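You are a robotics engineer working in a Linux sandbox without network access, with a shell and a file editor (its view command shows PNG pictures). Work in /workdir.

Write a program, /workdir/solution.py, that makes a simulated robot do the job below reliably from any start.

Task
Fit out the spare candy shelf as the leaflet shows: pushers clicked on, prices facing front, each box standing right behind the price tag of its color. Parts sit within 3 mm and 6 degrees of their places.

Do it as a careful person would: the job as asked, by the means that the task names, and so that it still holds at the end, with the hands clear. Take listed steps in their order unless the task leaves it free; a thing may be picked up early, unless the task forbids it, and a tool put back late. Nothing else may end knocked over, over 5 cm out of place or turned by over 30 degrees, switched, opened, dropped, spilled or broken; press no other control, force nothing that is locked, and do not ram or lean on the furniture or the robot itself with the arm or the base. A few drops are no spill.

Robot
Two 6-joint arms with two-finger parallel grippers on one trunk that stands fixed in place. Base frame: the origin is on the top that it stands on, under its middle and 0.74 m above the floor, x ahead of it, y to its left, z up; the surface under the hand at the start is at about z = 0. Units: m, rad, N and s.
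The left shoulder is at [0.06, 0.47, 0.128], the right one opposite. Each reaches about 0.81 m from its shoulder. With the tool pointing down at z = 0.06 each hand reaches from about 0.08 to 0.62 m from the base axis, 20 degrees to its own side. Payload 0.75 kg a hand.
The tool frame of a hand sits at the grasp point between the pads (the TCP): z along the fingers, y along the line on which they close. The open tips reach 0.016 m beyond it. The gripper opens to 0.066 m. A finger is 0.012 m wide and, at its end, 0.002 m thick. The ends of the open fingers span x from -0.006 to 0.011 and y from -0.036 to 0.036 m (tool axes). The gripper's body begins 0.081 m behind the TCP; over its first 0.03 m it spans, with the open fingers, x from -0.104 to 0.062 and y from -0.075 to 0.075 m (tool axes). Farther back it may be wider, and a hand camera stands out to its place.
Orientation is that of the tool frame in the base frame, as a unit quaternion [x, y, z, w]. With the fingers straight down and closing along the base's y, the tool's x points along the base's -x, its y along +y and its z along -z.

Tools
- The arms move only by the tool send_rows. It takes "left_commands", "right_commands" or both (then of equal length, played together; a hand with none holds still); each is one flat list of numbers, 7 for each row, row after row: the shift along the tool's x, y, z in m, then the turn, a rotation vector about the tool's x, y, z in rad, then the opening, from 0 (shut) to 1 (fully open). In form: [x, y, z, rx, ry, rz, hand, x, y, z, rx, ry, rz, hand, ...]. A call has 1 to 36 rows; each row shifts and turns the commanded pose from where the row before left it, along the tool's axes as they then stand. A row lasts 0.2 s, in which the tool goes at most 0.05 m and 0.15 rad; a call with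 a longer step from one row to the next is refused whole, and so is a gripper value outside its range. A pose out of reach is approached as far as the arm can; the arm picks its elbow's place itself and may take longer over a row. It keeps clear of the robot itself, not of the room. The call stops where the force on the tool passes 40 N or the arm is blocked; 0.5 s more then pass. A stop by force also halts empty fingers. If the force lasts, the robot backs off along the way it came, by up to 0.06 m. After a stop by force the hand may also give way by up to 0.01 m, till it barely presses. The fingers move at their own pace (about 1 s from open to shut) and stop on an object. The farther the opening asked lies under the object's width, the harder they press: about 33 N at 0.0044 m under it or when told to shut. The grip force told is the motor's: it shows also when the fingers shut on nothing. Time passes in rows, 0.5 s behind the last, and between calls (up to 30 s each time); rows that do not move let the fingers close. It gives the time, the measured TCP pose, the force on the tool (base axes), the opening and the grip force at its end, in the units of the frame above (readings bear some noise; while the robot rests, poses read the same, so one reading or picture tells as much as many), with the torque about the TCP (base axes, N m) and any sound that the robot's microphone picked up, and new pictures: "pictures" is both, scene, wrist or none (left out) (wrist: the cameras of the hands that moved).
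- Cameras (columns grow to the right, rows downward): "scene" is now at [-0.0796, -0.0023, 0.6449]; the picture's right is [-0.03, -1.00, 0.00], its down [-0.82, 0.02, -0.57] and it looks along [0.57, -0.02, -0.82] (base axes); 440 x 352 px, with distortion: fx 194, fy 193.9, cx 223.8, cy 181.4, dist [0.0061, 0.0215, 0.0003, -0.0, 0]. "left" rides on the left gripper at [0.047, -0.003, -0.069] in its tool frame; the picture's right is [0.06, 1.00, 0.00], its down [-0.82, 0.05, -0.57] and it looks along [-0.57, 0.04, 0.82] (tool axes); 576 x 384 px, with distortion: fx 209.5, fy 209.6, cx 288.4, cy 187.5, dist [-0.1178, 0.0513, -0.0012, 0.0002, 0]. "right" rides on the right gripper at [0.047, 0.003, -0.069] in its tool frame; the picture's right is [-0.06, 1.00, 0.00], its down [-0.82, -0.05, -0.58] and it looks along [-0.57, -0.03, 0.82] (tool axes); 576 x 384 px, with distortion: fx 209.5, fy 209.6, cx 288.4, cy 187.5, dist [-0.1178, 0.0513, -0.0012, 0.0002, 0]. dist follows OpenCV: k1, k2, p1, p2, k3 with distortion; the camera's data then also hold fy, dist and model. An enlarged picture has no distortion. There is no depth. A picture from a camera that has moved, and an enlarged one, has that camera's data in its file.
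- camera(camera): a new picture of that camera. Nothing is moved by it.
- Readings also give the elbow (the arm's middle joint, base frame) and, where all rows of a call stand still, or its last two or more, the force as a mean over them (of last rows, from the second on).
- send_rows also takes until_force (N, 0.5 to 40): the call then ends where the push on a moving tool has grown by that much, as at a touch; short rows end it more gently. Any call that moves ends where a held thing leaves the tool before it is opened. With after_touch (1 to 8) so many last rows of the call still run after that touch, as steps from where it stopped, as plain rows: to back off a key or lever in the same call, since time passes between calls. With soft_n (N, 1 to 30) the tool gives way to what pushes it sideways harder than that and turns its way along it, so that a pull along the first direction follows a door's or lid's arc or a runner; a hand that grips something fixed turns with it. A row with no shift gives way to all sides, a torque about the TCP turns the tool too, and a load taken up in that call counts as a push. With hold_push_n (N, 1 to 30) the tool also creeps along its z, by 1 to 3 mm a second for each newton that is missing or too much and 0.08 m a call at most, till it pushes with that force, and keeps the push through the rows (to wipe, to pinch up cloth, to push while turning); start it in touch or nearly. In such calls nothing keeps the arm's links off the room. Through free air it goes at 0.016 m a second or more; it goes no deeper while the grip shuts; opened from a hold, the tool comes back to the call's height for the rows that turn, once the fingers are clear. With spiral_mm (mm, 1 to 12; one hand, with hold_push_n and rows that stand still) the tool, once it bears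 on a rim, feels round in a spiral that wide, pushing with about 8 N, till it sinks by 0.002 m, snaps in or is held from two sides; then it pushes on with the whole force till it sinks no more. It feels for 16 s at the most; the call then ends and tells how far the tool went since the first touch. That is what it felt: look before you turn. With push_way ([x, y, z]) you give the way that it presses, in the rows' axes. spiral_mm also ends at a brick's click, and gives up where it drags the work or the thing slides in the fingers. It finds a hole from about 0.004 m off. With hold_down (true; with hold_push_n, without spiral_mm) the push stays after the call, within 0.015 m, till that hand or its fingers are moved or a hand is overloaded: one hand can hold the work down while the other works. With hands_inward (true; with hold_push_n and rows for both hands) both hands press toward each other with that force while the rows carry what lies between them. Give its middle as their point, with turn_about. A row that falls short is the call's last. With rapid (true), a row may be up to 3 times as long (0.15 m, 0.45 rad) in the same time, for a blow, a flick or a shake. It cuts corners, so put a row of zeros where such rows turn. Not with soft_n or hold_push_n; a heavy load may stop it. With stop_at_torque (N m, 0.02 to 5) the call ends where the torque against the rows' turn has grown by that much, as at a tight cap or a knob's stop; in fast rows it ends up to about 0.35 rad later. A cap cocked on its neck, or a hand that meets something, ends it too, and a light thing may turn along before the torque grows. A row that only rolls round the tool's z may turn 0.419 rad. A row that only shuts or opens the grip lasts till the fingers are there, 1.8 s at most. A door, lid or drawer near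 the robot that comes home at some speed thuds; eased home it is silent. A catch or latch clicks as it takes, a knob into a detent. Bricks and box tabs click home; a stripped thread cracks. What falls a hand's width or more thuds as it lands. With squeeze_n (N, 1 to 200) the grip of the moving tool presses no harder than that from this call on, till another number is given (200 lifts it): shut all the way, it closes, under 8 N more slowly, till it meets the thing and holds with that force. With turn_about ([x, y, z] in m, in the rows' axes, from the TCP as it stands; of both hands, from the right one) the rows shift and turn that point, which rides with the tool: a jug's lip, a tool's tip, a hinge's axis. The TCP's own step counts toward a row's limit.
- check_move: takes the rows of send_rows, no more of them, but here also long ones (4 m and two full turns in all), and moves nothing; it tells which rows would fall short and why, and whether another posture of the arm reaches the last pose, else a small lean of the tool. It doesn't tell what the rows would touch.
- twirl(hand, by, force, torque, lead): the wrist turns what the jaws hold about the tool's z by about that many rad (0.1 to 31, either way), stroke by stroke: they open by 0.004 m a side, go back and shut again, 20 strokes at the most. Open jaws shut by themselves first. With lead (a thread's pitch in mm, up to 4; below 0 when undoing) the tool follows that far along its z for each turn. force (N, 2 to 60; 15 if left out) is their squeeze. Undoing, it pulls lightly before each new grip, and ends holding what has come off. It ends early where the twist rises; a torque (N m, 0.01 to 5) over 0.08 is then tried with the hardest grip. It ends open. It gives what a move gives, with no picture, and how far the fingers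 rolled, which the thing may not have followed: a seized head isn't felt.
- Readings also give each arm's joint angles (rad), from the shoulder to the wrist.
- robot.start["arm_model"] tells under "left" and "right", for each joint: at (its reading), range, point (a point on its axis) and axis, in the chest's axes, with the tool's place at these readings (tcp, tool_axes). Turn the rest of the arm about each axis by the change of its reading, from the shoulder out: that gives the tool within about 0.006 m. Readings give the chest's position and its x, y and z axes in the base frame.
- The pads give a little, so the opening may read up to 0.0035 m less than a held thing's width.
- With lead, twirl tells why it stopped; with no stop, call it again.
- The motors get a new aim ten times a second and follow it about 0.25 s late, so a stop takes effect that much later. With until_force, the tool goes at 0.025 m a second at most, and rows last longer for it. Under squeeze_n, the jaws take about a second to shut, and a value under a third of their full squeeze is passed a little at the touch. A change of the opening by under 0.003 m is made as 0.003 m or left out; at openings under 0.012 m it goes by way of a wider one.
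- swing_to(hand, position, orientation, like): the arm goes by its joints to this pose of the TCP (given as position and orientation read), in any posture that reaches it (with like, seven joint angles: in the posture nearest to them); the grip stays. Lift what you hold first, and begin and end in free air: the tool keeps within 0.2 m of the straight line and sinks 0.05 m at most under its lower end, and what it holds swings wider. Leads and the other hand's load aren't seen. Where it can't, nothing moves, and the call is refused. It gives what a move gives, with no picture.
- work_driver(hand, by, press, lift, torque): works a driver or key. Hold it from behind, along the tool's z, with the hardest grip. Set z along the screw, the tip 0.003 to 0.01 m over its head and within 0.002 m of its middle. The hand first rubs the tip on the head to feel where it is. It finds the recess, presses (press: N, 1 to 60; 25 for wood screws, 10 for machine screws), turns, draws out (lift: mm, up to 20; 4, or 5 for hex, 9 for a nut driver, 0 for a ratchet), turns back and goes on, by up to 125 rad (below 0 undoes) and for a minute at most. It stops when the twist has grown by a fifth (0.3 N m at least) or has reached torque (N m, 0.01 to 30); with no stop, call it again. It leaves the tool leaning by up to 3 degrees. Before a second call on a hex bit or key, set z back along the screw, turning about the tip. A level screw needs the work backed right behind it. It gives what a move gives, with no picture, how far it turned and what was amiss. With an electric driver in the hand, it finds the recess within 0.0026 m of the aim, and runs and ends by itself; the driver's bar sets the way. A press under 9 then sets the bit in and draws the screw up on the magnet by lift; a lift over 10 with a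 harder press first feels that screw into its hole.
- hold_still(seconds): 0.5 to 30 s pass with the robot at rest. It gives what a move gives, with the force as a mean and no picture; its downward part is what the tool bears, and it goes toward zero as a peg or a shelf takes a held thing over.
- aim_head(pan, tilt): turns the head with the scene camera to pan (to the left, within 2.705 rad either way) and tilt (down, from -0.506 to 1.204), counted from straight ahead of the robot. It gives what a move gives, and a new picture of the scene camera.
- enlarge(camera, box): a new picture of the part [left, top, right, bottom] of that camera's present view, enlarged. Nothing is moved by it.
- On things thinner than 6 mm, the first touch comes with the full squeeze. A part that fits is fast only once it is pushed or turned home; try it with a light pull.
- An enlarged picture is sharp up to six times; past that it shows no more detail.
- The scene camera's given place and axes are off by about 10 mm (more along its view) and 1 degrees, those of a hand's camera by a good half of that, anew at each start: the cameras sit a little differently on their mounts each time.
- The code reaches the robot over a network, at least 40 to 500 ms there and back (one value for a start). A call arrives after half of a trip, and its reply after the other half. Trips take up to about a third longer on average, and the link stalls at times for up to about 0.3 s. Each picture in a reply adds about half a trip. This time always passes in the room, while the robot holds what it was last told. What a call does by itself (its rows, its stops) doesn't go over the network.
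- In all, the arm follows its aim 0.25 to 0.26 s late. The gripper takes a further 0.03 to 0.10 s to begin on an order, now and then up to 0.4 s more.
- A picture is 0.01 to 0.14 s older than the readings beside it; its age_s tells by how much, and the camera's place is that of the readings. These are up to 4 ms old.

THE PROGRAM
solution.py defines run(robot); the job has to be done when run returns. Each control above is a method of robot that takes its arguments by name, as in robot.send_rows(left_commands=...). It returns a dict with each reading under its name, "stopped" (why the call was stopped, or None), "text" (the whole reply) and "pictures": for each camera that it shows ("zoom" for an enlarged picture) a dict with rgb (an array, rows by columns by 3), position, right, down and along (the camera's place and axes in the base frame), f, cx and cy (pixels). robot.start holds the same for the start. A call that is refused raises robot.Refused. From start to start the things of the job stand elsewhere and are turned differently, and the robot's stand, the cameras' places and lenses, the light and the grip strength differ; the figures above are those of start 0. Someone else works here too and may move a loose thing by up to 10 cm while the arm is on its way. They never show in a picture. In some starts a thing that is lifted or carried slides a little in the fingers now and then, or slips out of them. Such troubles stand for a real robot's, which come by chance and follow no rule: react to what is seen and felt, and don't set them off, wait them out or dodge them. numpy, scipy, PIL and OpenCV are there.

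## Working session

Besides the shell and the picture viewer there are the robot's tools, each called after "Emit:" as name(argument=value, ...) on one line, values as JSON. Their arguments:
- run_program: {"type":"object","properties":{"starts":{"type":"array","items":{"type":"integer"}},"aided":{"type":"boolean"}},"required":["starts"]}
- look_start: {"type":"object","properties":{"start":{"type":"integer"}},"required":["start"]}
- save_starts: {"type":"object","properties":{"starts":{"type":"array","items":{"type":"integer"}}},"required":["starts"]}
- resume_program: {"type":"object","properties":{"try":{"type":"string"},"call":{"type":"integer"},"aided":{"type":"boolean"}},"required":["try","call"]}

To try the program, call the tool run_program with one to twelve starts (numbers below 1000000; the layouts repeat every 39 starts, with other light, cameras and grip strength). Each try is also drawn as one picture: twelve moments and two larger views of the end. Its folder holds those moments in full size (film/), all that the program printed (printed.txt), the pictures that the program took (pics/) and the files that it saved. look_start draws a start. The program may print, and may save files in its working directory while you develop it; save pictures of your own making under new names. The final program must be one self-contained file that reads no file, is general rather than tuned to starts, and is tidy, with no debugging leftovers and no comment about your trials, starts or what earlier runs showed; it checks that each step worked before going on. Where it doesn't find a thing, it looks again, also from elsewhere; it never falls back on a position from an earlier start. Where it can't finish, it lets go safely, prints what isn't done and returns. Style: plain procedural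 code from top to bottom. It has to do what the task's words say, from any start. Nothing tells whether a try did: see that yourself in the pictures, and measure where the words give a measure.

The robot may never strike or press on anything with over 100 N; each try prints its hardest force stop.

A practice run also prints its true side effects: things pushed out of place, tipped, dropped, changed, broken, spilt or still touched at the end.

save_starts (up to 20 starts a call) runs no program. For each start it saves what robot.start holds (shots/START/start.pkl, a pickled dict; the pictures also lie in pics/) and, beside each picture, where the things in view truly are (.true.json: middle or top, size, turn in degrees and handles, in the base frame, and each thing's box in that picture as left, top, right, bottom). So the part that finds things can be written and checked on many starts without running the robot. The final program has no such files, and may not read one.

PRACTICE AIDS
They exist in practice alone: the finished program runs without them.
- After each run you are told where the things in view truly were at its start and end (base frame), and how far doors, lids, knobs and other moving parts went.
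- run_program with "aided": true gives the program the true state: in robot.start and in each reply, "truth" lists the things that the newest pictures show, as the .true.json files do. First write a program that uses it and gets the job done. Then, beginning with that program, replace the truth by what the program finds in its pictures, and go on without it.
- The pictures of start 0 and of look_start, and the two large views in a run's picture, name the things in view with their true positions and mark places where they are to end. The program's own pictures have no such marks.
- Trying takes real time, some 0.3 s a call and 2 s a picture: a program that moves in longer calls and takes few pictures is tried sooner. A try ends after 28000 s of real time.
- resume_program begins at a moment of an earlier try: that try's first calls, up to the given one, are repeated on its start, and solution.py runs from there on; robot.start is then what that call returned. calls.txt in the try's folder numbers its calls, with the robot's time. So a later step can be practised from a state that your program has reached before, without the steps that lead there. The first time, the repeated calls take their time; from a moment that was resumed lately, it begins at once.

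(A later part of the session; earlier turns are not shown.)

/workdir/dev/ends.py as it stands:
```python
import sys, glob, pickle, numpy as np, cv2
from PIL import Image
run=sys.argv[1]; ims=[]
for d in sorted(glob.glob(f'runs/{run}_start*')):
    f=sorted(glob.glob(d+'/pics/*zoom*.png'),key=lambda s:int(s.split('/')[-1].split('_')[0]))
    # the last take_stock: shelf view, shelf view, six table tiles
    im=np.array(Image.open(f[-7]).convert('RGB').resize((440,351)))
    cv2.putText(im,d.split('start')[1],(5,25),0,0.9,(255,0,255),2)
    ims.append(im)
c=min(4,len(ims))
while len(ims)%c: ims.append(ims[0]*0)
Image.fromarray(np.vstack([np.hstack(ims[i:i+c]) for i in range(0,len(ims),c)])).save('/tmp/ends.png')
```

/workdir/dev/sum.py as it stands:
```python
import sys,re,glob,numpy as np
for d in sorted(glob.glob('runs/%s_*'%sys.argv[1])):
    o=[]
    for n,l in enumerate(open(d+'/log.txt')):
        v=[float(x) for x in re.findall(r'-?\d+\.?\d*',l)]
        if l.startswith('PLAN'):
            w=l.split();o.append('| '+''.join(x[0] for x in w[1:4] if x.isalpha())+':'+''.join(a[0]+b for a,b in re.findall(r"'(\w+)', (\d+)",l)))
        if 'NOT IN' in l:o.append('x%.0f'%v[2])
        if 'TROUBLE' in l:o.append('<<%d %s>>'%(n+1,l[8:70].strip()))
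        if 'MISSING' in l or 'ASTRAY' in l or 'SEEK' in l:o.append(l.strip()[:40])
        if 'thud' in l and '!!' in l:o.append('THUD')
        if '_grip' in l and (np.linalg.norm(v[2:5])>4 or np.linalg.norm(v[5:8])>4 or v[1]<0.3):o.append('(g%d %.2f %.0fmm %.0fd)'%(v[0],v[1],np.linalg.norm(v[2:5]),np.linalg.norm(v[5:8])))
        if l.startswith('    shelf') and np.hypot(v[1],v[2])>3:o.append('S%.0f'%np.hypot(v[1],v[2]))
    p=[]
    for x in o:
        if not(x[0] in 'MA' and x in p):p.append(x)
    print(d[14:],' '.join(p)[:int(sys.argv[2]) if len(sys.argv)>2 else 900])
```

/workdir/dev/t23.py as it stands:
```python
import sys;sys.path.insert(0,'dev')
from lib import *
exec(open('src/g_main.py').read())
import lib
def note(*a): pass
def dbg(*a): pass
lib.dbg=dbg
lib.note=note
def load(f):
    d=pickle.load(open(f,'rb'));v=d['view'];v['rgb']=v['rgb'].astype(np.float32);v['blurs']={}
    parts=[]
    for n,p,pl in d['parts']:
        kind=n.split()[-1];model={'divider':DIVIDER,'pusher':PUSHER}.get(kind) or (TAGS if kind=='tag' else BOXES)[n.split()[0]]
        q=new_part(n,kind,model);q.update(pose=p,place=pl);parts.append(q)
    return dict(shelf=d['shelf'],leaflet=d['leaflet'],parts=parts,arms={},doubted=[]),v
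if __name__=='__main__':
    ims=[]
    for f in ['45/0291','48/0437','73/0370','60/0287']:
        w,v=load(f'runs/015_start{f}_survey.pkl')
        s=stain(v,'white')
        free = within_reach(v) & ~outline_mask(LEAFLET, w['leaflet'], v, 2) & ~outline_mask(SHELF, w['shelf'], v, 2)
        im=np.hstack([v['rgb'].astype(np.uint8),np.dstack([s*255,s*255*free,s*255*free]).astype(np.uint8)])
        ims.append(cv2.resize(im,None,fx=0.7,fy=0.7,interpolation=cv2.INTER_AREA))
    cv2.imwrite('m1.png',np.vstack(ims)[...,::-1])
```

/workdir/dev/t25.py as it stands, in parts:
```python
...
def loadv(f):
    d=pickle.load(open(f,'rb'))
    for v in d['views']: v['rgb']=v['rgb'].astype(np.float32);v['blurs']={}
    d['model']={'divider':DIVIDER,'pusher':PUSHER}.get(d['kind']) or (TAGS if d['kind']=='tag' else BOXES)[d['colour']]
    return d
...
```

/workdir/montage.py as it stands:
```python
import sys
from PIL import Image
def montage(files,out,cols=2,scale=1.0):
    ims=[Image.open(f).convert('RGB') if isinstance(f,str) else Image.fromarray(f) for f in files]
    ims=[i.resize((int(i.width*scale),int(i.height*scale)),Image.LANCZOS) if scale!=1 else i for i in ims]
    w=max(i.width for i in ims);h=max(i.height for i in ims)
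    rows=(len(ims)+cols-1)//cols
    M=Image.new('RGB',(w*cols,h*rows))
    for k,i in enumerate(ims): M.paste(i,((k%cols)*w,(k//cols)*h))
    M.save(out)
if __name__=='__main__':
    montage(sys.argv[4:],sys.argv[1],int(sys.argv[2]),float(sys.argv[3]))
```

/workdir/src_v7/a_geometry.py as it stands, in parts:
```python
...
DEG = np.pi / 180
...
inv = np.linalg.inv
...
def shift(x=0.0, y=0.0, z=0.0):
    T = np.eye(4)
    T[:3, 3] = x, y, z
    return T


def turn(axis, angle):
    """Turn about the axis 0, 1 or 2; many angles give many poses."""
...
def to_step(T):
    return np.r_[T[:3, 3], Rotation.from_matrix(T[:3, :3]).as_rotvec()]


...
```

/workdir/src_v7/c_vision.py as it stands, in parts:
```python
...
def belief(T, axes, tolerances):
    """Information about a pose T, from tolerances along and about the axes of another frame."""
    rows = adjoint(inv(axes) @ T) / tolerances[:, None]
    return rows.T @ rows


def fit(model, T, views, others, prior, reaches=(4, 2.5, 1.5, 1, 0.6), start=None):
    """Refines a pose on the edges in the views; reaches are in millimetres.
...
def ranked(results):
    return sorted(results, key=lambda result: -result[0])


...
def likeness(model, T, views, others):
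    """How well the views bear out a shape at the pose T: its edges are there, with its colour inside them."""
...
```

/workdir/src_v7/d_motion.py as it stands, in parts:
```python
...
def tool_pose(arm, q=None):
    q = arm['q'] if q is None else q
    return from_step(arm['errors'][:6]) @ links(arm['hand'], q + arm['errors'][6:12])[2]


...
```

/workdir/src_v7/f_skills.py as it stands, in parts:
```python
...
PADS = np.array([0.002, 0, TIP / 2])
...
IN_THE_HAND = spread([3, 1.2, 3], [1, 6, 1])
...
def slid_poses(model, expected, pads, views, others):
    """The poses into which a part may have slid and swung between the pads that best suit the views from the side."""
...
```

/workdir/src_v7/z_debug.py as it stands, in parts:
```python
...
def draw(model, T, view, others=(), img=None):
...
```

```bash
cd /workdir && python3 dev/sum.py 026 900; for s in 163 164 167; do echo == $s; grep -n -B12 -A14 "TROUBLE" runs/026_start$s/log.txt | grep -v lower | cut -c1-200; done
```

```text
162 | d:l34 (g107 0.63 7mm 1d) | d:l36 (g180 0.70 8mm 1d) | p:l27 | p:l25 | p:l117r29 | rpt:r284l348r291 | gpt:r165 | ypt:r165 | rb:r41 | gb:r47 | yb:r45
163 MISSING green box SEEK green box [ 434.4 -420.3   49.1] | d:l36 <<42 the left arm stopped: the divider slipped out [244.8, 92]>> MISSING divider SEEK divider [332.3 318.5  20. ] | d:l16 (g129 0.55 4mm 1d) | d:l36 | p:l25 | p:l23 | p:r13 | rpt:r135 | gpt:r133 | ypt:r133 | rb:r47 | gb:r44 (g684 0.38 19mm 23d) | yb:r45 (g744 0.63 5mm 2d) ASTRAY green box | gb:r45
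164 | d:l34 <<39 the left arm stopped: the divider slipped out [248.1, 89]>> MISSING divider SEEK divider [447.8 354.6  20. ] | d:l36 (g122 0.61 9mm 1d) | d:l34 | p:l27 | p:l117r29 | p:l116r27 | rpt:r285l349r291 | gpt:r165 | ypt:r165 | rb:r49 | gb:r47 | yb:r45
165 MISSING divider SEEK divider [403.3 373.9  32.5] | d:l34 (g104 0.65 5mm 1d) | d:l34 | p:l27 | p:l27 | p:l117r27 | rpt:r285l349r291 | gpt:r165 | ypt:r165 | rb:r49 | gb:r47 x4 | yb:r45 x-0
166 | d:l36 (g96 0.57 9mm 1d) | d:l19 (g158 0.66 7mm 1d) | p:l25 | p:l23 | p:r51 | rpt:r134 x9 x10 x10 x10 | gpt:r165 | ypt:r133 | rb:r47 | gb:r44 | yb:r45
167 | d:l34 (g100 0.65 6mm 0d) | d:l34 (g171 0.69 5mm 1d) | p:l117r49 | p:l116r29 | p:l117r27 | rpt:r167 | gpt:r165 | ypt:r165 | rb:r49 | gb:r45 | yb:r45 <<754 the right arm stopped: the yellow box slipped out [1141.1, 758>> MISSING yellow box SEEK yellow box [ 256.9 -372.1   20. ] | yb:r45 | yb:r0
168 | d:l34 (g94 0.51 16mm 2d) | d:l50r19 x18 x16 | p:l26 | p:l117r27 | p:l117r27 | rpt:r165 | gpt:r165 (g542 0.80 5mm 2d) | ypt:r135 | rb:r44 (g664 0.67 7mm 3d) | gb:r44 (g725 0.44 7mm 10d) (g740 0.48 27mm 31d) x15 (g771 0.51 24mm 22d) ASTRAY red box MISSING red box SEEK red box [184.3  18.9  20. ] | yb:r45 | rb:l44 | rb:l0 (g905 0.47 4mm 1d)
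169 | d:l34 (g100 0.53 10mm 0d) | d:l16 | p:l26 | p:l24 | p:l117r26 | rpt:r165 | gpt:r135 | gpt:r0 | ypt:r134 x10 | rb:r42 | gb:r44 x-0 | yb:r45 x-0
170 | d:l36 (g92 0.61 4mm 1d) | d:l16 (g156 0.54 5mm 1d) | p:l23 | p:l116r29 | p:l117r27 | rpt:r165 | gpt:r133 | ypt:r135 | rb:r47 | gb:r45 | yb:r45
171 | d:l34 (g102 0.60 6mm 1d) | d:l34 (g162 0.57 6mm 1d) | p:l116r51 | p:l116r28 | p:l117r26 | rpt:r136 | gpt:r165 x9 | ypt:r133 | rb:r40 | gb:r45 | yb:r44
175 | d:l34 | d:l38 (g158 0.59 8mm 1d) | p:l26 | p:l24 | p:l116r27 (g337 0.58 5mm 1d) | rpt:r165 x5 | gpt:r133 | ypt:r135 x10 | rb:r42 (g606 0.60 5mm 6d) | gb:r45 | yb:r45
200 | d:l36 (g100 0.68 7mm 1d) | d:l16 x18 x17 | p:l24 | p:l4 | p:r31 | rpt:r165 | gpt:r133 | gpt:r0 | ypt:r135 | rb:r44 | gb:r45 | yb:r44
== 163
30-   sight 0.77 [ 0.2  0.2  0.2  0.  -0.1  0. ]
31-calibrated 12 12 0.7292251360768892 [-0.5 14.7  0.7] 188.4
32-    shelf 0.76 [ 0. -0. -0.]
33-  MISSING green box
34-SEEK green box [ 434.4 -420.3   49.1]
35-   0079_seek green box 0.89 [ 433.3 -419.4    3.5    0.     0.    87.7] 0.89 [ 433.3 -419.4    3.5    0.     0.    87.7] 200.4
36-   0083_seek green box 0.87 [ 433.2 -419.     3.9    0.2   -0.1   87.4] 0.87 [ 433.2 -419.     3.9    0.2   -0.1   87.4] 219.8
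37-PLAN divider 2.1 [('left', 36)] 219.8
38-   0086_take divider like 0.88 moved [-0.5 -0.7  0.5 -0.3  0.2 -0.2] 233.9
39-   0088_take divider like 0.82 moved [-3.9  0.7  1.   0.7  0.4  0. ] 236.6
40-   closed 0.0022 [-0.4  0.3  0.1  0.1 -0.3 -0.1]
41-  !! call 92 244.8 stopped in row 7 (left hand): the held thing left the tool; the commanded pose is now the measured one {'stopped in row 7 (left hand)': 'the held thing left the tool; the command
42:TROUBLE the left arm stopped: the divider slipped out [244.8, 92] 
43-    shelf 0.76 [-0. -0. -0.]
44-  MISSING divider
45-SEEK divider [332.3 318.5  20. ]
46-   0106_seek divider 1.05 [369.1 329.3  19.8  22.5   6.2  -8. ] 1.00 [368.9 329.3  19.8  22.4   6.3  -8. ] 266.2
47-   0109_seek divider 1.01 [368.2 310.   12.3   1.3   5.2  -7.7] 1.01 [368.2 310.   12.3   7.8  -1.9 172.1] 277.7
48-PLAN divider 4.4 [('left', 16)] 277.7
49-   0112_take divider like 0.73 moved [ 2.2 -0.1  0.7 -0.  -0.9 -0.1] 289.7
50-   0118_take divider like 0.76 moved [ 2.6  1.1 -1.7  0.6 -0.1 -0.2] 298.5
51-   closed 0.0022 [-0.4  0.2  0.7  0.1 -0.1 -0.5]
52-    shelf 0.68 [ 0.1  0.1 -0. ]
53-    view scene 0.69 [-0.3  0.1  0.3 -0.1 -0.  -0. ]
54-    view left 0.72 [ 0.5 -0.3 -0.   0.1  0.2  0.1]
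55-    view right 0.82 [-0.1  0.  -0.3  0.  -0.   0. ]
56-   0129_grip divider like 0.55 moved [ 1.9  0.7 -3.7  0.   0.9  0.9] 317.3
== 164
27-   sight 0.82 [ 0.3 -0.3  0.  -0.   0.   0. ]
28-   sight 0.79 [ 0.  -0.4 -0.3 -0.   0.1 -0. ]
29-   sight 0.75 [-0.1  0.5 -0.2 -0.   0.   0.1]
30-   sight 0.79 [-0.1 -0.4 -0.4  0.2 -0.   0.1]
31-   sight 0.73 [ 0.3 -0.3 -0.2 -0.  -0.1  0.1]
32-calibrated 12 12 1.1274616222130291 [ 5.1 -6.2 -0.4] 226.8
33-    shelf 0.79 [-0.  0. -0.]
34-PLAN divider 1.6 [('left', 34)] 226.8
35-   0084_take divider like 0.86 moved [-1.9  1.   0.8  0.1  0.3 -0.3] 237.7
36-   0086_take divider like 0.84 moved [-4.1 -0.2 -0.4 -0.   0.6 -0. ] 240.7
37-   closed 0.0021 [-0.6 -0.3 -0.2  0.1 -0.4  0.2]
38-  !! call 89 248.1 stopped in row 7 (left hand): the held thing left the tool; the commanded pose is now the measured one {'stopped in row 7 (left hand)': 'the held thing left the tool; the command
39:TROUBLE the left arm stopped: the divider slipped out [248.1, 89] 
40-    shelf 0.80 [ 0. -0. -0.]
41-  MISSING divider
42-SEEK divider [447.8 354.6  20. ]
43-   0102_seek divider 1.15 [422.5 346.7  11.3  -6.   -5.1 -15.9] 1.14 [423.2 346.6  11.4  -7.5   8.6 163.6] 267.2
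44-   0105_seek divider 1.18 [422.1 346.7  12.2  -5.7  -4.2 -15.6] 1.18 [422.1 346.7  12.2  -6.    8.3 164.1] 280.3
45-PLAN divider 2.0 [('left', 36)] 280.3
46-   0108_take divider like 0.88 moved [-3.7  1.5  1.2  1.2  0.  -0. ] 293.4
47-   0111_take divider like 0.85 moved [-2.7  0.6  1.2  0.5  0.1 -0. ] 298.2
48-   closed 0.0022 [ 0.4 -0.7 -0.  -0.1 -0.  -0. ]
49-    shelf 0.77 [-0.  0. -0.]
50-    view scene 0.77 [-0.2  0.   0.3  0.   0.1  0. ]
51-    view left 0.83 [ 0.2  0.2  0.3  0.1  0.1 -0. ]
52-    view right 0.79 [ 0.1  0.4  0.2 -0.1 -0.  -0. ]
53-   0122_grip divider like 0.61 moved [-8.5  0.1  1.4 -0.1  0.5  0.6] 321.7
== 167
742-   0744_stock red box like 0.76 off [0.3 0.2 0.  0.  0.  0.3] 1124.5
743-   0744_stock green box like 0.80 off [-0.4 -0.9  0.  -0.   0.  -0.2] 1124.5
744-PLAN yellow box 2.3 [('right', 45)] 1124.5
745-  !! call 751 1127.2 None {'stops so far': 1}
746-  !! call 752 1131.7 None {'stops so far': 1}
747-   0753_take yellow box like 0.86 moved [-0.4  1.1  0.7  0.3 -0.1 -0.4] 1131.7
748-  !! call 754 1134.0 None {'stops so far': 1}
749-   0755_take yellow box like 0.85 moved [-0.  -0.1 -0.6 -0.4 -0.1 -0. ] 1134.0
750-  !! call 756 1136.4 None {'stops so far': 1}
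751-  !! call 757 1138.3 None {'stops so far': 1}
752-   closed 0.0248 [0.5 0.3 0.4 0.  0.1 0.1]
753-  !! call 758 1141.1 stopped in row 8 (right hand): the held thing left the tool; the commanded pose is now the measured one {'stops so far': 1, 'stopped in row 8 (right hand)': 'the held thing le
754:TROUBLE the right arm stopped: the yellow box slipped out [1141.1, 758] 
755-  !! call 759 1145.5 None {'stops so far': 1}
756-    shelf 0.72 [-0. -0. -0.]
757-   0761_stock divider like 0.75 off [-0.2  0.   0.2 -0.  -0.4 -0. ] 1145.5
758-   0761_stock divider like 0.82 off [-0.1  0.  -0.1 -0.  -0.3  0. ] 1145.5
759-   0761_stock red price tag like 0.81 off [ 0.1  0.2  0.2 -0.2  0.6  0. ] 1145.5
760-   0761_stock green price tag like 0.75 off [ 0.1 -0.1 -0.   0.1  0.5  0. ] 1145.5
761-   0761_stock yellow price tag like 0.87 off [ 0.2  0.1  0.1 -0.1  0.7 -0. ] 1145.5
762-   0761_stock red box like 0.76 off [0.3 0.2 0.  0.  0.  0.3] 1145.5
763-   0761_stock green box like 0.80 off [-0.4 -0.8 -0.  -0.   0.  -0.2] 1145.5
764-  MISSING yellow box
765-SEEK yellow box [ 256.9 -372.1   20. ]
766-  !! call 768 1149.7 None {'stops so far': 1}
767-  !! call 769 1154.1 None {'stops so far': 1}
768-   0770_seek yellow box 1.17 [ 221.  -366.7    4.8    0.4    0.7  175.1] 1.17 [ 221.  -366.7    4.8    0.4    0.7  175.1] 1154.1
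```

```bash
cd /workdir && python3 dev/ends.py 026
```

```text
(no output)
```

View /tmp/ends.png

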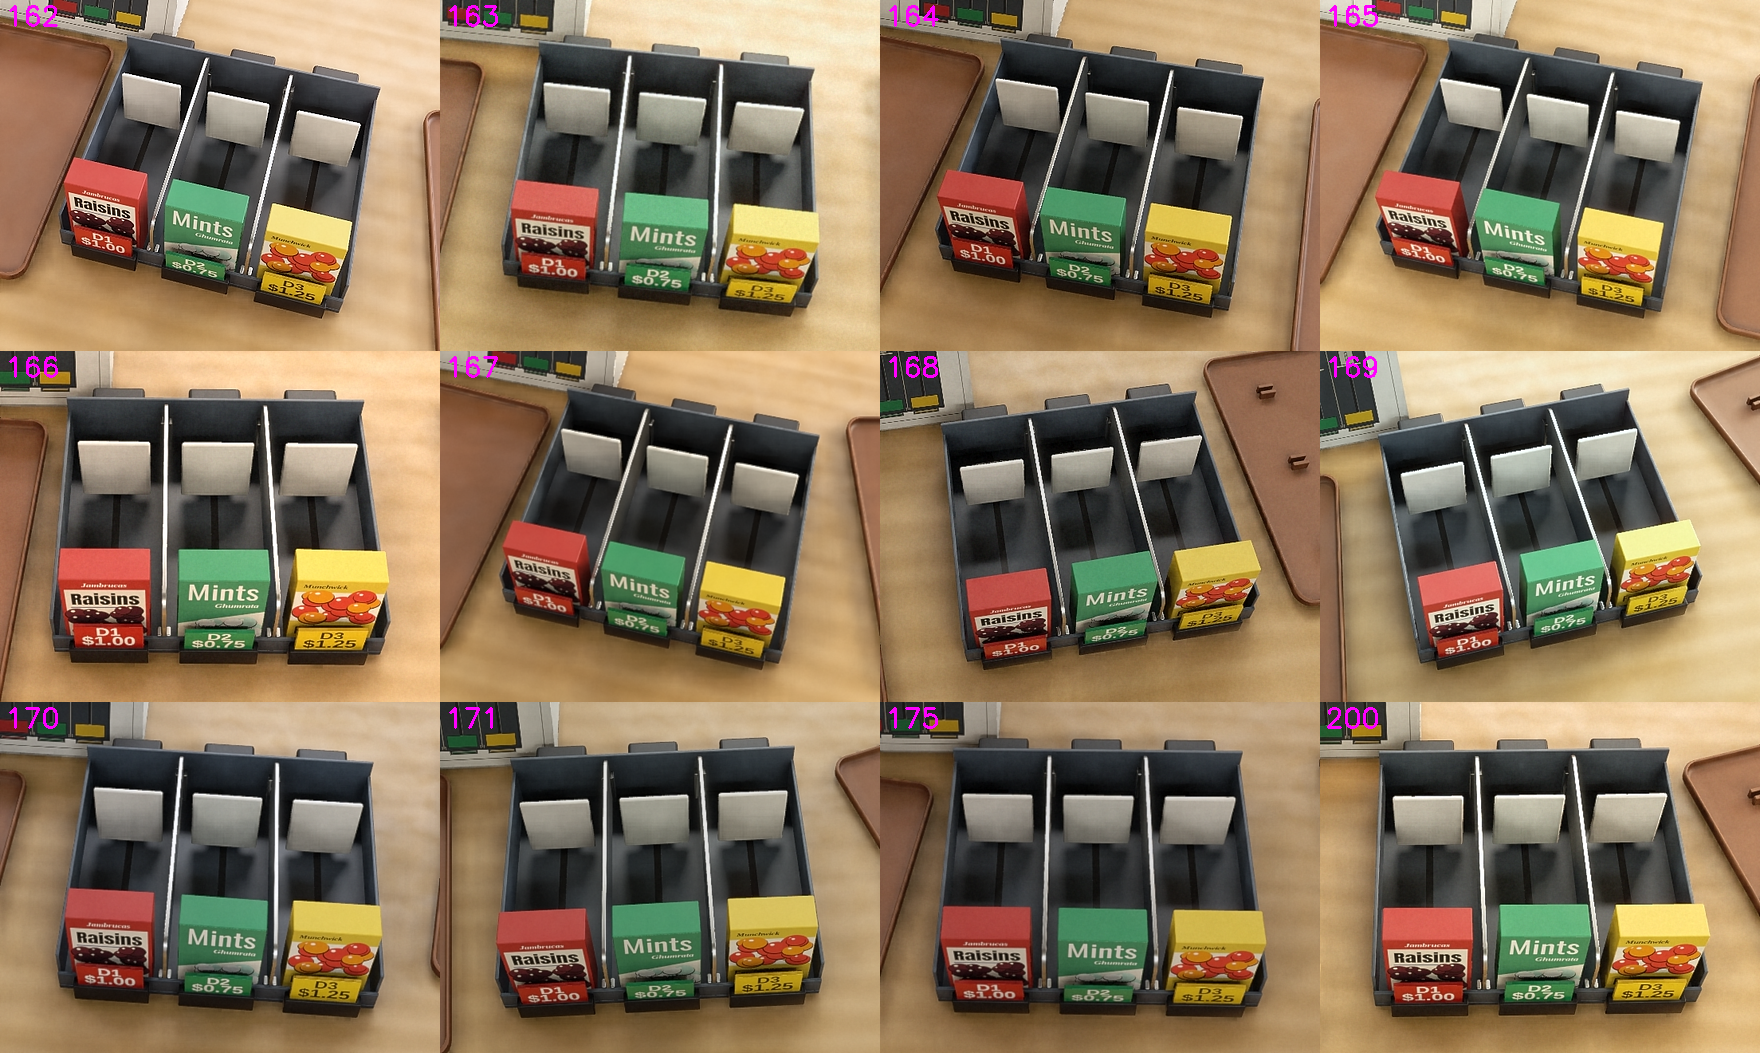

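```bash
cd /workdir && awk '/PLAN red box/{f=1} f' runs/026_start168/log.txt | grep -v "lower\|stock.*\(divider\|tag\)" | cut -c1-150 | head -120; grep -n -m3 -B6 "stops so far" runs/026_start167/log.txt | cut -c1-260
```

```text
PLAN red box 2.3 [('right', 44)] 1185.3
   0650_take red box like 0.86 moved [-1.   0.9  0.3  0.3 -0.1  0.3] 1195.7
   0652_take red box like 0.86 moved [ 0.1  0.  -0.2 -0.  -0.1 -0. ] 1198.7
   closed 0.0248 [0.8 0.2 1.5 0.2 0.2 0.3]
    shelf 0.77 [-0.   0.1 -0. ]
    view scene 0.76 [ 0.3  0.1  0.2 -0.1  0.3 -0. ]
    view left 0.73 [-0.  -1.   0.2  0.2  0.1  0.1]
    view right 0.80 [-0.3 -0.2 -0.6 -0.3  0.1  0.1]
   0664_grip red box like 0.67 moved [-1.7  0.2  6.4 -0.3  3.4  0.2] 1225.2
    shelf 0.76 [ 0.  -0.1 -0. ]
    view scene 0.77 [ 0.2 -0.   0.5 -0.1  0.2 -0. ]
    view left 0.80 [ 0.1 -1.   0.1  0.2  0.1  0.1]
    view right 0.88 [-0.4 -0.5 -0.4  0.2  0.   0.1]
   0673_grip red box like 0.74 moved [ 0.5 -0.4  0.6 -0.1  0.1 -0.1] 1238.9
    shelf 0.77 [-0.   0.1  0. ]
    view scene 0.78 [-0.1  0.   0.5 -0.   0.2 -0. ]
    view left 0.75 [ 0.3 -0.7  0.3  0.   0.1  0.1]
    view right 0.89 [-0.5 -0.7 -0.3  0.1  0.   0.1]
   0690_grip red box like 0.72 moved [-0.1 -0.   0.  -0.1  0.  -0.1] 1263.2
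    shelf 0.79 [ 0.  -0.1 -0. ]
    view scene 0.80 [ 0.4  0.2 -0.4 -0.1  0.3 -0. ]
    view left 0.77 [ 0.1 -0.8  0.3  0.1  0.1  0.1]
    view right 0.79 [-0.5 -0.6  1.2 -0.1  0.1  0.1]
   0697_done red box like 0.84 off [ 0.1  0.1 -0.3 -0.7  0.3  0.2] 1272.3
    shelf 0.76 [0.  0.1 0. ]
   0702_stock red box like 0.82 off [ 0.5  0.3  0.  -0.   0.   0.2] 1288.8
PLAN green box 2.2 [('right', 44)] 1288.8
   0711_take green box like 0.87 moved [-1.5  0.2  0.6  0.5 -0.  -0.6] 1299.4
   0714_take green box like 0.87 moved [ 0.   0.3  0.   0.   0.  -0. ] 1303.9
   closed 0.0248 [-1.9  0.2  0.7  0.1 -0.   0.5]
    shelf 0.68 [-0. -0. -0.]
    view scene 0.69 [ 0.2  0.   0.9 -0.   0.3  0. ]
    view left 0.72 [ 0.5 -0.1  0.3  0.1 -0.1  0. ]
    view right 0.63 [ 0.3 -1.9  0.3  0.8  0.4  0.2]
   0725_grip green box like 0.44 moved [-2.1  2.5  5.7  0.9 10.4 -0.2] 1330.0
    shelf 0.68 [-0. -0. -0.]
    view scene 0.68 [ 0.   0.   0.6 -0.1  0.3  0. ]
    view left 0.67 [ 0.7 -0.1  0.4  0.1 -0.1 -0. ]
    view right 0.67 [-0.5 -0.3  0.5  0.  -0.   0.1]
   0740_grip green box like 0.48 moved [-26.8  -2.9  -4.4   0.1  31.    1.4] 1356.7
   NOT IN [  1.1  -7.3  14.9 -33.3   1.   -0.8]
    shelf 0.69 [-0.1  1.3 -0.4]
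    view scene 0.72 [ 0.1  0.2  0.7 -0.2  0.2 -0.1]
    view left 0.67 [ 0.3  0.2  0.3 -0.1  0.1 -0. ]
    view right 0.82 [ 0.1 -0.2 -0.1  0.   0.  -0. ]
   0771_grip green box like 0.51 moved [ 22.1   0.3  -8.   -1.6 -21.7  -0.3] 1406.8
    shelf 0.67 [0. 0. 0.]
    view scene 0.70 [ 0.   0.3  0.8 -0.3  0.1 -0.1]
    view left 0.71 [ 0.5  0.8  0.5 -0.7 -0.1  0.1]
    view right 0.92 [ 0.4  0.1  0.2 -0.  -0.1  0.1]
   0780_grip green box like 0.47 moved [ 0.4  0.4 -0.9  1.3 -0.   0.5] 1422.3
    shelf 0.63 [0. 0. 0.]
    view scene 0.69 [ 0.   0.2  0.3 -0.2  0.2 -0. ]
    view left 0.68 [ 0.5  0.6  0.4 -0.6 -0.   0.1]
    view right 0.89 [ 0.1 -0.4  0.2 -0.  -0.   0.1]
   0802_grip green box like 0.50 moved [-0.2 -0.2  0.2 -0.2 -0.2  0.2] 1455.9
    shelf 0.77 [ 0.  -0.1 -0. ]
    view scene 0.77 [-0.2  0.2  0.8 -0.1  0.1 -0. ]
    view left 0.70 [ 0.3 -0.  -0.  -0.   0.1  0. ]
    view right 0.81 [-0.4  0.2 -0.4  0.   0.1  0. ]
   0809_done green box like 0.75 off [ 1.6 -0.2 -0.  -0.   0.   1.1] 1465.7
    shelf 0.72 [ 0. -0.  0.]
   0813_stock red box like 0.28 off [ 0.6 -1.4 -0.   0.   0.   0.1] 1479.4
   ASTRAY red box
   0813_stock green box like 0.75 off [ 1.9 -0.1 -0.  -0.   0.   1.1] 1479.4
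  MISSING red box
SEEK red box [184.3  18.9  20. ]
   0822_seek red box 1.16 [154.1  30.8   6.4  -1.   -4.2   8.7] 0.99 [140.   30.6   8.7  -0.6   4.5   8.9] 1491.3
   0825_seek red box 1.09 [148.2  31.4   4.3  -0.1   0.    8.7] 1.09 [148.2  31.4   4.3  -0.1   0.    8.7] 1510.4
PLAN yellow box 2.2 [('right', 45)] 1510.4
   0828_take yellow box like 0.85 moved [-0.8  0.7  0.6  0.5 -0.  -0. ] 1527.2
   0832_take yellow box like 0.85 moved [ 0.1  0.   0.   0.1 -0.   0. ] 1533.7
   closed 0.0246 [-1.5  1.2  2.   0.  -0.1 -0.5]
    shelf 0.74 [-0.  0.  0.]
    view scene 0.73 [ 0.2  0.1  0.3 -0.1  0.1 -0. ]
    view left 0.73 [ 1.6  0.7  2.2 -0.  -0.2  0.1]
    view right 0.85 [-0.4 -0.3 -0.2 -0.1 -0.  -0. ]
   0843_grip yellow box like 0.61 moved [-0.   0.1 -0.8  1.8  0.   0.1] 1557.5
    shelf 0.68 [-0.  0.  0.]
    view scene 0.69 [ 0.2  0.1  0.5 -0.1  0.2  0. ]
    view left 0.85 [ 1.7  0.4  2.1  0.  -0.2  0.2]
    view right 0.82 [-0.5 -0.4 -0.1  0.1 -0.   0. ]
   0851_grip yellow box like 0.50 moved [-0.1 -0.  -0.5  0.   0.4  0. ] 1568.2
    shelf 0.67 [0. 0. 0.]
    view scene 0.72 [-0.3  0.2  1.6 -0.1  0.2 -0. ]
    view left 0.83 [ 1.7  0.6  2.1 -0.  -0.3  0.2]
    view right 0.91 [-0.3 -0.6  0.1  0.  -0.   0. ]
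   0870_grip yellow box like 0.57 moved [-0.3  0.2  1.  -1.5 -0.3  0.1] 1596.7
    shelf 0.76 [ 0. -0. -0.]
    view scene 0.78 [-0.3  0.2  1.  -0.1 -0.  -0. ]
    view left 0.83 [ 2.   0.5  2.  -0.  -0.3  0.2]
    view right 0.79 [-0.2 -0.3  0.3  0.1 -0.   0.1]
   0877_done yellow box like 0.60 off [-1.1  0.3  0.   0.   0.   0. ] 1606.0
    shelf 0.72 [ 0. -0.  0.]
   0881_stock green box like 0.74 off [ 1.9 -0.1 -0.  -0.   0.   1.1] 1619.2
   0881_stock yellow box like 0.72 off [-0.9  0.3 -0.  -0.   0.   0. ] 1619.2
PLAN red box 2.3 [('left', 44)] 1619.2
   0890_take red box like 0.84 moved [-0.1  0.4  1.1  0.3 -0.1  0.1] 1631.1
   0892_take red box like 0.69 moved [ 0.2 -0.1 -0.1 -0.3 -0.1  0. ] 1634.0
   closed 0.0248 [-0.2  0.4 -0.  -0.2 -0.  -0.2]
   0898_grip red box like 0.74 moved [-0.5  1.1 -0.3 -0.1 -0.9  0.1] 1646.9
   read red box [ 9.7 31.1 59.8] [30.  16.3  9.8] [1. 1. 1. 1.]
PLAN red box 1.2 [('left', 0)] 1646.9
    shelf 0.69 [-0.  0.  0.]
    view scene 0.75 [ 0.4 -0.1  0.3 -0.   0.2 -0. ]
    view left 0.86 [ 0.5 -0.6  0.1  0.2  0.2 -0.1]
    view right 0.81 [ 1.9  0.4  2.   0.  -0.2 -0.2]
   0905_grip red box like 0.47 moved [ 1.4 -1.   3.9 -1.   0.1 -0.4] 1660.5
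    shelf 0.68 [0.  0.1 0. ]
    view scene 0.75 [-0.1  0.1  0.6 -0.1  0.2 -0. ]
    view left 0.83 [ 0.3 -0.2  0.5  0.1  0.1 -0.1]
    view right 0.92 [ 0.3  0.1  2.1  0.  -0.1 -0.2]
   0913_grip red box like 0.63 moved [-0.7 -0.3 -1.5  2.7  0.   0.2] 1671.7
    shelf 0.66 [-0.  0.  0.]
    view scene 0.76 [-0.   0.1  0.4 -0.   0.1 -0. ]
    view left 0.81 [ 0.1 -0.3  0.2 -0.1  0.   0. ]
    view right 0.91 [ 0.3 -0.   2.1  0.  -0.1 -0.1]
   0933_grip red box like 0.70 moved [ 0.2  0.4 -0.   0.3 -0.   0.1] 1701.0
    shelf 0.74 [ 0.  -0.1 -0. ]
    view scene 0.77 [ 0.2  0.   0.4 -0.1  0.3 -0.1]
150-     lower [0.5 0.3 0.  0.1 0.2] z 10.4 [3.  3.1 2.7] 
151-     lower [ 0.5  0.7  0.2  0.1 -0. ] z 10.1 [3.  3.  8.2] 
152-     press 10 [60.7 81.5 10.1  0.3  0.1  0. ] [-2.04, 6.12, 10.47] 
153-     press 15 [60.9 81.3 10.2  0.4 -0.   0.1] [-3.37, 10.09, 15.42] 
154-     press 20 [60.9 81.2 10.2  0.3 -0.1  0.2] [-9.92, 5.05, 18.63] 
155-     press 25 [61.1 81.2 10.3  0.4 -0.1  0.2] [-14.09, 4.64, 21.65] 
156:  !! call 280 497.2 stopped in row 4 (right hand): the arm was blocked; the commanded pose is now the measured one {'heard': 'snap', 'stops so far': 1, 'stopped in row 4 (right hand)': 'the arm was blocked; the commanded pose is now the measured one'}
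157:  !! call 281 498.4 None {'stops so far': 1}
158:  !! call 282 500.8 None {'stops so far': 1}
```

```bash
cd /workdir/runs/026_start168 && ls | sed -n '/^07[0-9][0-9]/p' | tr '\n' ' '; python3 ../../montage.py /workdir/m1.png 1 1.0 0725_grip.jpg 0740_grip.jpg 0771_grip.jpg; awk '/0740_grip/{f=1} /0771_grip/{f=0} f' log.txt | cut -c1-120; cd ../026_start163;  awk '/PLAN green box/{f=1} f' log.txt | grep -v "lower\|stock.*\(divider\|tag\)\|view\|shelf" | cut -c1-150
```

```text
0708_survey.jpg 0711_take.jpg 0714_take.jpg 0725_grip.jpg 0725_grip.pkl 0740_grip.jpg 0740_grip.pkl 0771_grip.jpg 0780_grip.jpg 0780_grip.pkl    0740_grip green box like 0.48 moved [-26.8  -2.9  -4.4   0.1  31.    1.4] 1356.7
     lower [  6.1  -8.6 -33.9   1.3  -1.2] z 46.9 [ -2.5 -11.9   1.2] 
     lower [  6.1  -2.7 -34.    1.2  -1.8] z 45.3 [  0.1 -12.3   2.8] 
     lower [  5.9  -0.4 -33.7   0.9  -2.2] z 44.7 [ 5.4 -0.7  5.3] 
     lower [  0.3  -0.4 -34.    1.1  -2.4] z 43.3 [5.9 1.3 4.1] 
     lower [  0.2   0.3 -33.7   0.9  -2.4] z 42.7 [5.9 0.1 5.4] 
     lower [ -0.3   0.9 -33.5   0.8  -2.4] z 40.7 [5.5 0.1 5.8] 
     lower [ -1.2   0.1 -33.6   0.8  -2.1] z 38.5 [3.4 0.8 5.4] 
     lower [ -1.7   0.2 -33.5   0.7  -1.8] z 36.3 [ 2.7 -0.9  5.9] 
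     lower [ -1.8   0.8 -33.1   0.7  -1.8] z 34.3 [ 2.4 -1.3  6.8] 
     lower [ -2.    0.6 -33.1   0.6  -1.6] z 32.4 [ 1.5 -2.2  7.2] 
     lower [ -2.1   0.6 -33.4   0.8  -1.3] z 28.3 [ 0.1 -5.5  6.2] 
     lower [ -2.1   0.4 -33.5   0.8  -1. ] z 26.8 [-0.9 -6.3  5.1] 
     lower [ -1.5  -0.2 -33.8   1.   -1. ] z 23.8 [-1.6 -7.8  3.7] 
     lower [ -0.9  -0.4 -33.8   1.   -0.8] z 21.7 [-2.  -7.   4.9] 
     lower [ -0.1   1.9 -33.6   0.9  -0.7] z 21.1 [-1.6 -4.8  5.3] 
     lower [  0.5   3.6 -33.6   0.9  -0.7] z 20.9 [0.5 2.  1.4] 
     lower [ -0.5   2.  -33.9   1.1  -0.6] z 18.6 [ 1.9  7.3 -1.1] 
     lower [ -0.1   2.9 -33.5   1.   -0.6] z 22.4 [ 1.9  9.  -0.8] 
     lower [  0.3  -3.9 -33.5   1.1  -0.8] z 18.8 [-1.8 -6.4 -0.7] 
     lower [  1.8   1.1 -33.6   1.1  -0.6] z 20.0 [ 1.7  8.5 -1.4] 
     lower [  1.4  -2.3 -33.5   1.1  -0.8] z 19.8 [ 1.8  3.4 -0.4] 
     lower [ -0.2  -0.2 -33.4   1.   -0.8] z 20.0 [ 1.5  1.8 -0.2] 
     lower [ -0.   -0.2 -33.3   1.   -0.8] z 19.9 [1.1 1.6 0.5] 
     lower [  0.   -0.1 -33.3   1.   -0.8] z 19.9 [1.3 1.3 0.4] 
     lower [  0.   -0.1 -33.3   1.   -0.8] z 19.9 [1.  1.4 0.2] 
   NOT IN [  1.1  -7.3  14.9 -33.3   1.   -0.8]
    shelf 0.69 [-0.1  1.3 -0.4]
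    view scene 0.72 [ 0.1  0.2  0.7 -0.2  0.2 -0.1]
    view left 0.67 [ 0.3  0.2  0.3 -0.1  0.1 -0. ]
    view right 0.82 [ 0.1 -0.2 -0.1  0.   0.  -0. ]
PLAN green box 2.2 [('right', 44)] 1097.5
   0671_take green box like 0.87 moved [-0.1 -0.1 -0.7  0.2  0.1  0.8] 1105.4
   0674_take green box like 0.84 moved [ 0.2 -0.  -0.2  0.  -0.  -0. ] 1109.6
   closed 0.0248 [ 0.6 -0.5  0.2  0.  -0.2 -0.4]
   0684_grip green box like 0.38 moved [ 3.4 -0.6 18.7  2.  22.4 -1.2] 1128.6
   0693_grip green box like 0.51 moved [-0.   1.6  0.7  1.  -0.3  0.2] 1142.2
   0711_grip green box like 0.59 moved [ 0.2 -0.4  0.3 -0.3  0.1  0.3] 1165.6
   0718_done green box like 0.72 off [ 1.9  0.4  0.   0.   0.  -0.3] 1173.2
   0723_stock red box like 0.82 off [ 0.4  0.9  0.   0.   0.  -0.3] 1185.7
   0723_stock green box like 0.74 off [ 2.3  0.2  0.   0.   0.  -0.6] 1185.7
PLAN yellow box 2.3 [('right', 45)] 1185.7
   0732_take yellow box like 0.77 moved [-1.   1.4  0.8  0.3 -0.1 -0.5] 1194.5
   0734_take yellow box like 0.86 moved [-0.2  0.4 -0.3  0.1  0.  -0. ] 1197.1
   closed 0.0248 [ 0.4  0.3  1.2 -0.1  0.1  0. ]
   0744_grip yellow box like 0.63 moved [-0.4  1.3  4.3  1.9  1.   0.2] 1217.1
   0752_grip yellow box like 0.66 moved [ 0.4 -0.5 -0.4 -0.2 -0.1  0.1] 1226.7
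   0771_grip yellow box like 0.60 moved [-0.  -0.5  0.5 -0.3  0.4  0.1] 1251.0
   0778_done yellow box like 0.58 off [-1.3  0.2 -0.   0.  -0.  -0.5] 1258.6
   0783_stock red box like 0.82 off [ 0.5  0.8  0.   0.   0.  -0.5] 1273.7
   0783_stock green box like 0.75 off [ 2.3  0.1  0.   0.   0.  -0.5] 1273.7
   ASTRAY green box
   0783_stock yellow box like 0.66 off [-0.5 -0.  -0.  -0.   0.  -0.5] 1273.7
PLAN green box 2.3 [('right', 45)] 1273.7
   0792_take green box like 0.84 moved [-0.2  0.2 -0.5  0.1  0.   0.3] 1283.2
   0797_take green box like 0.84 moved [-0.1  0.4 -0.2  0.1  0.1  0. ] 1290.5
   closed 0.0248 [ 0.5  0.7  0.1  0.3  0.3 -0.4]
   0809_grip green box like 0.46 moved [ 1.1  1.  -0.6  0.   0.2  0.5] 1308.5
   0817_grip green box like 0.57 moved [-0.  -0.1  0.6 -0.3  0.3 -0.1] 1318.2
   0836_grip green box like 0.60 moved [ 0.1 -0.4  0.3 -0.4 -0.2 -0. ] 1342.5
   0843_done green box like 0.76 off [-0.8 -0.4 -0.1 -0.3  0.9  1.2] 1350.2
   0848_stock red box like 0.82 off [ 0.4  0.8  0.   0.   0.  -0.4] 1363.5
   0848_stock green box like 0.75 off [ 0.3 -0.3  0.   0.  -0.   1.1] 1363.5
   0848_stock yellow box like 0.66 off [-0.5  0.  -0.  -0.   0.  -0.5] 1363.5
```

View /workdir/m1.png

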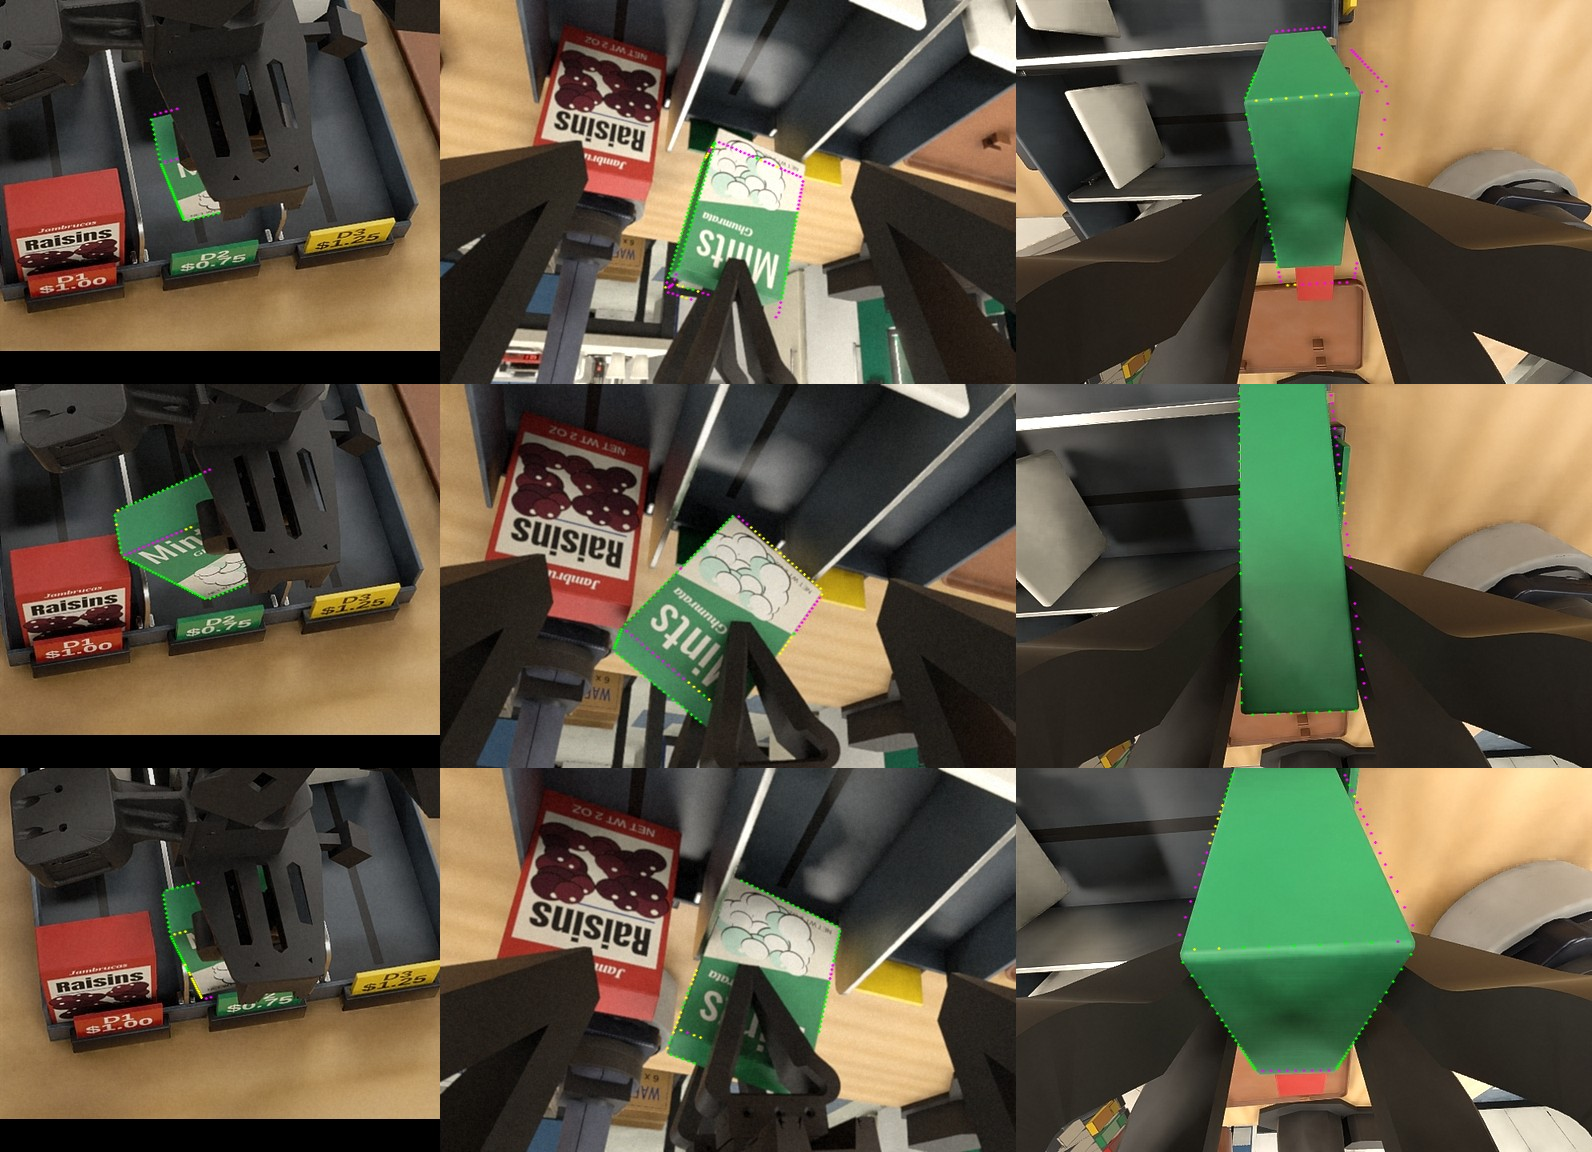

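```bash
cd /workdir && cat > dev/t72.py <<'E'
from t25 import *
def st(T):
    s = to_step(T); return np.r_[s[:3] * 1000, s[3:] / DEG]
d=loadv(sys.argv[1])
a=[a for a in d['arms'].values() if a['holds']][0];model,views,others=d['model'],d['views'],d['others'];pads=tool_pose(a)@shift(*PADS)
expected=tool_pose(a)@a['grip'];R=[]
starts=[expected]+slid_poses(model, expected, pads, views, others)
rng=np.random.default_rng(0)
starts+=[pads@shift(*rng.uniform(-1,1,3)*[0.014,0.002,0.014])@turn(1,rng.uniform(-.1,.1))@inv(pads)@d['T'] for _ in range(80)]
for k,start in enumerate(starts):
    T = fit(model, start, views, others, belief(start, pads, IN_THE_HAND), (5,3,2,1.2,0.8,0.6))[0]
    R.append((likeness(model,T,views,others),k,T,start))
for r in R[:15]+ranked(R)[:4]: print(r[1],'%.2f'%r[0],st(inv(pads)@r[3]@inv(expected)@pads),st(inv(pads)@r[2]@inv(expected)@pads),['%.2f'%likeness(model,r[2],[v],others) for v in views])
T=ranked(R)[0][2]
ims=[draw(model,T,v,others,scale=1) for v in views]
cv2.imwrite('m1.png',np.hstack([np.pad(i,((0,384-len(i)),(0,0),(0,0))) for i in ims])[...,::-1])
E
PYTHONPATH=$PYTHONPATH:dev python3 dev/t72.py runs/026_start168/0725_grip.pkl
```

```text
0 0.09 [ 0.  0.  0.  0.  0. -0.] [-1.19 -0.35 -0.15 -0.03  5.68 -0.12] ['0.05', '0.14', '0.01']
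1 0.47 [ 0.    0.   14.    0.   10.88 -0.  ] [ 0.56  0.49 14.22  0.19 10.54 -0.2 ] ['0.51', '0.52', '0.23']
2 0.46 [-2.    0.    2.    0.   10.88 -0.  ] [-0.67  2.32  5.22  0.91 10.4  -0.22] ['0.54', '0.41', '0.36']
3 0.28 [ -4.     0.   -14.     0.     8.36  -0.  ] [ -4.05   1.21 -12.66  -0.03  10.32   0.16] ['0.39', '0.42', '0.02']
4 0.30 [-4.    0.   -8.    0.   10.88 -0.  ] [-3.3   1.38 -8.5  -0.11 10.47  0.13] ['0.40', '0.41', '0.04']
5 0.26 [ -6.     0.   -24.     0.     8.36  -0.  ] [ -5.69   0.05 -22.88  -0.16   9.7    0.54] ['0.42', '0.38', '0.02']
6 0.44 [ 0.    0.    8.    0.   10.88 -0.  ] [-0.12  1.24  9.65  1.27 10.36 -0.33] ['0.57', '0.40', '0.28']
7 0.43 [ 2.    0.   20.    0.   10.88 -0.  ] [ 0.89  0.28 16.54 -0.99 10.91 -0.01] ['0.46', '0.36', '0.40']
8 0.27 [ -8.    -0.   -20.     0.    13.39  -0.  ] [ -5.85   0.23 -22.12  -0.61  10.24   0.45] ['0.37', '0.41', '0.04']
9 0.46 [ 0.   -0.   14.    0.   15.91 -0.  ] [ 0.41 -0.15 14.25 -0.48 10.68 -0.62] ['0.54', '0.48', '0.21']
10 0.27 [ -6.    -0.   -14.     0.    13.39  -0.  ] [ -4.4    1.04 -14.27  -0.19  10.37   0.19] ['0.38', '0.41', '0.02']
11 0.17 [-20.     0.    20.     0.     0.82  -0.  ] [-20.8   -0.06  19.77   0.19  -1.1    0.2 ] ['0.09', '0.19', '0.17']
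12 0.47 [ 0.    0.   14.    0.    5.85 -0.  ] [ 0.55  0.49 14.18  0.25 10.53 -0.21] ['0.51', '0.52', '0.23']
13 0.43 [ 2.   -0.   20.    0.   15.91 -0.  ] [ 0.89  0.29 16.54 -1.01 10.93 -0.01] ['0.46', '0.36', '0.40']
14 0.42 [ 2.    0.   20.    0.    5.85 -0.  ] [ 0.9   0.26 16.55 -0.92 10.88 -0.02] ['0.46', '0.36', '0.40']
24 0.50 [-1.22  3.88 17.35  0.92  8.77 -0.21] [ 0.3   0.38 13.08  1.61 10.39 -0.33] ['0.59', '0.43', '0.40']
85 0.50 [-0.6   3.33 16.8   0.91 10.13 -0.22] [ 0.3   0.37 13.08  1.61 10.39 -0.32] ['0.59', '0.43', '0.40']
17 0.50 [ 0.03  4.06 13.97  0.92  4.7  -0.18] [ 0.3   0.38 13.07  1.61 10.38 -0.33] ['0.59', '0.43', '0.40']
63 0.50 [ 0.06  0.68 18.72  0.91 11.22 -0.23] [ 0.3   0.35 13.1   1.59 10.39 -0.3 ] ['0.59', '0.43', '0.39']
```

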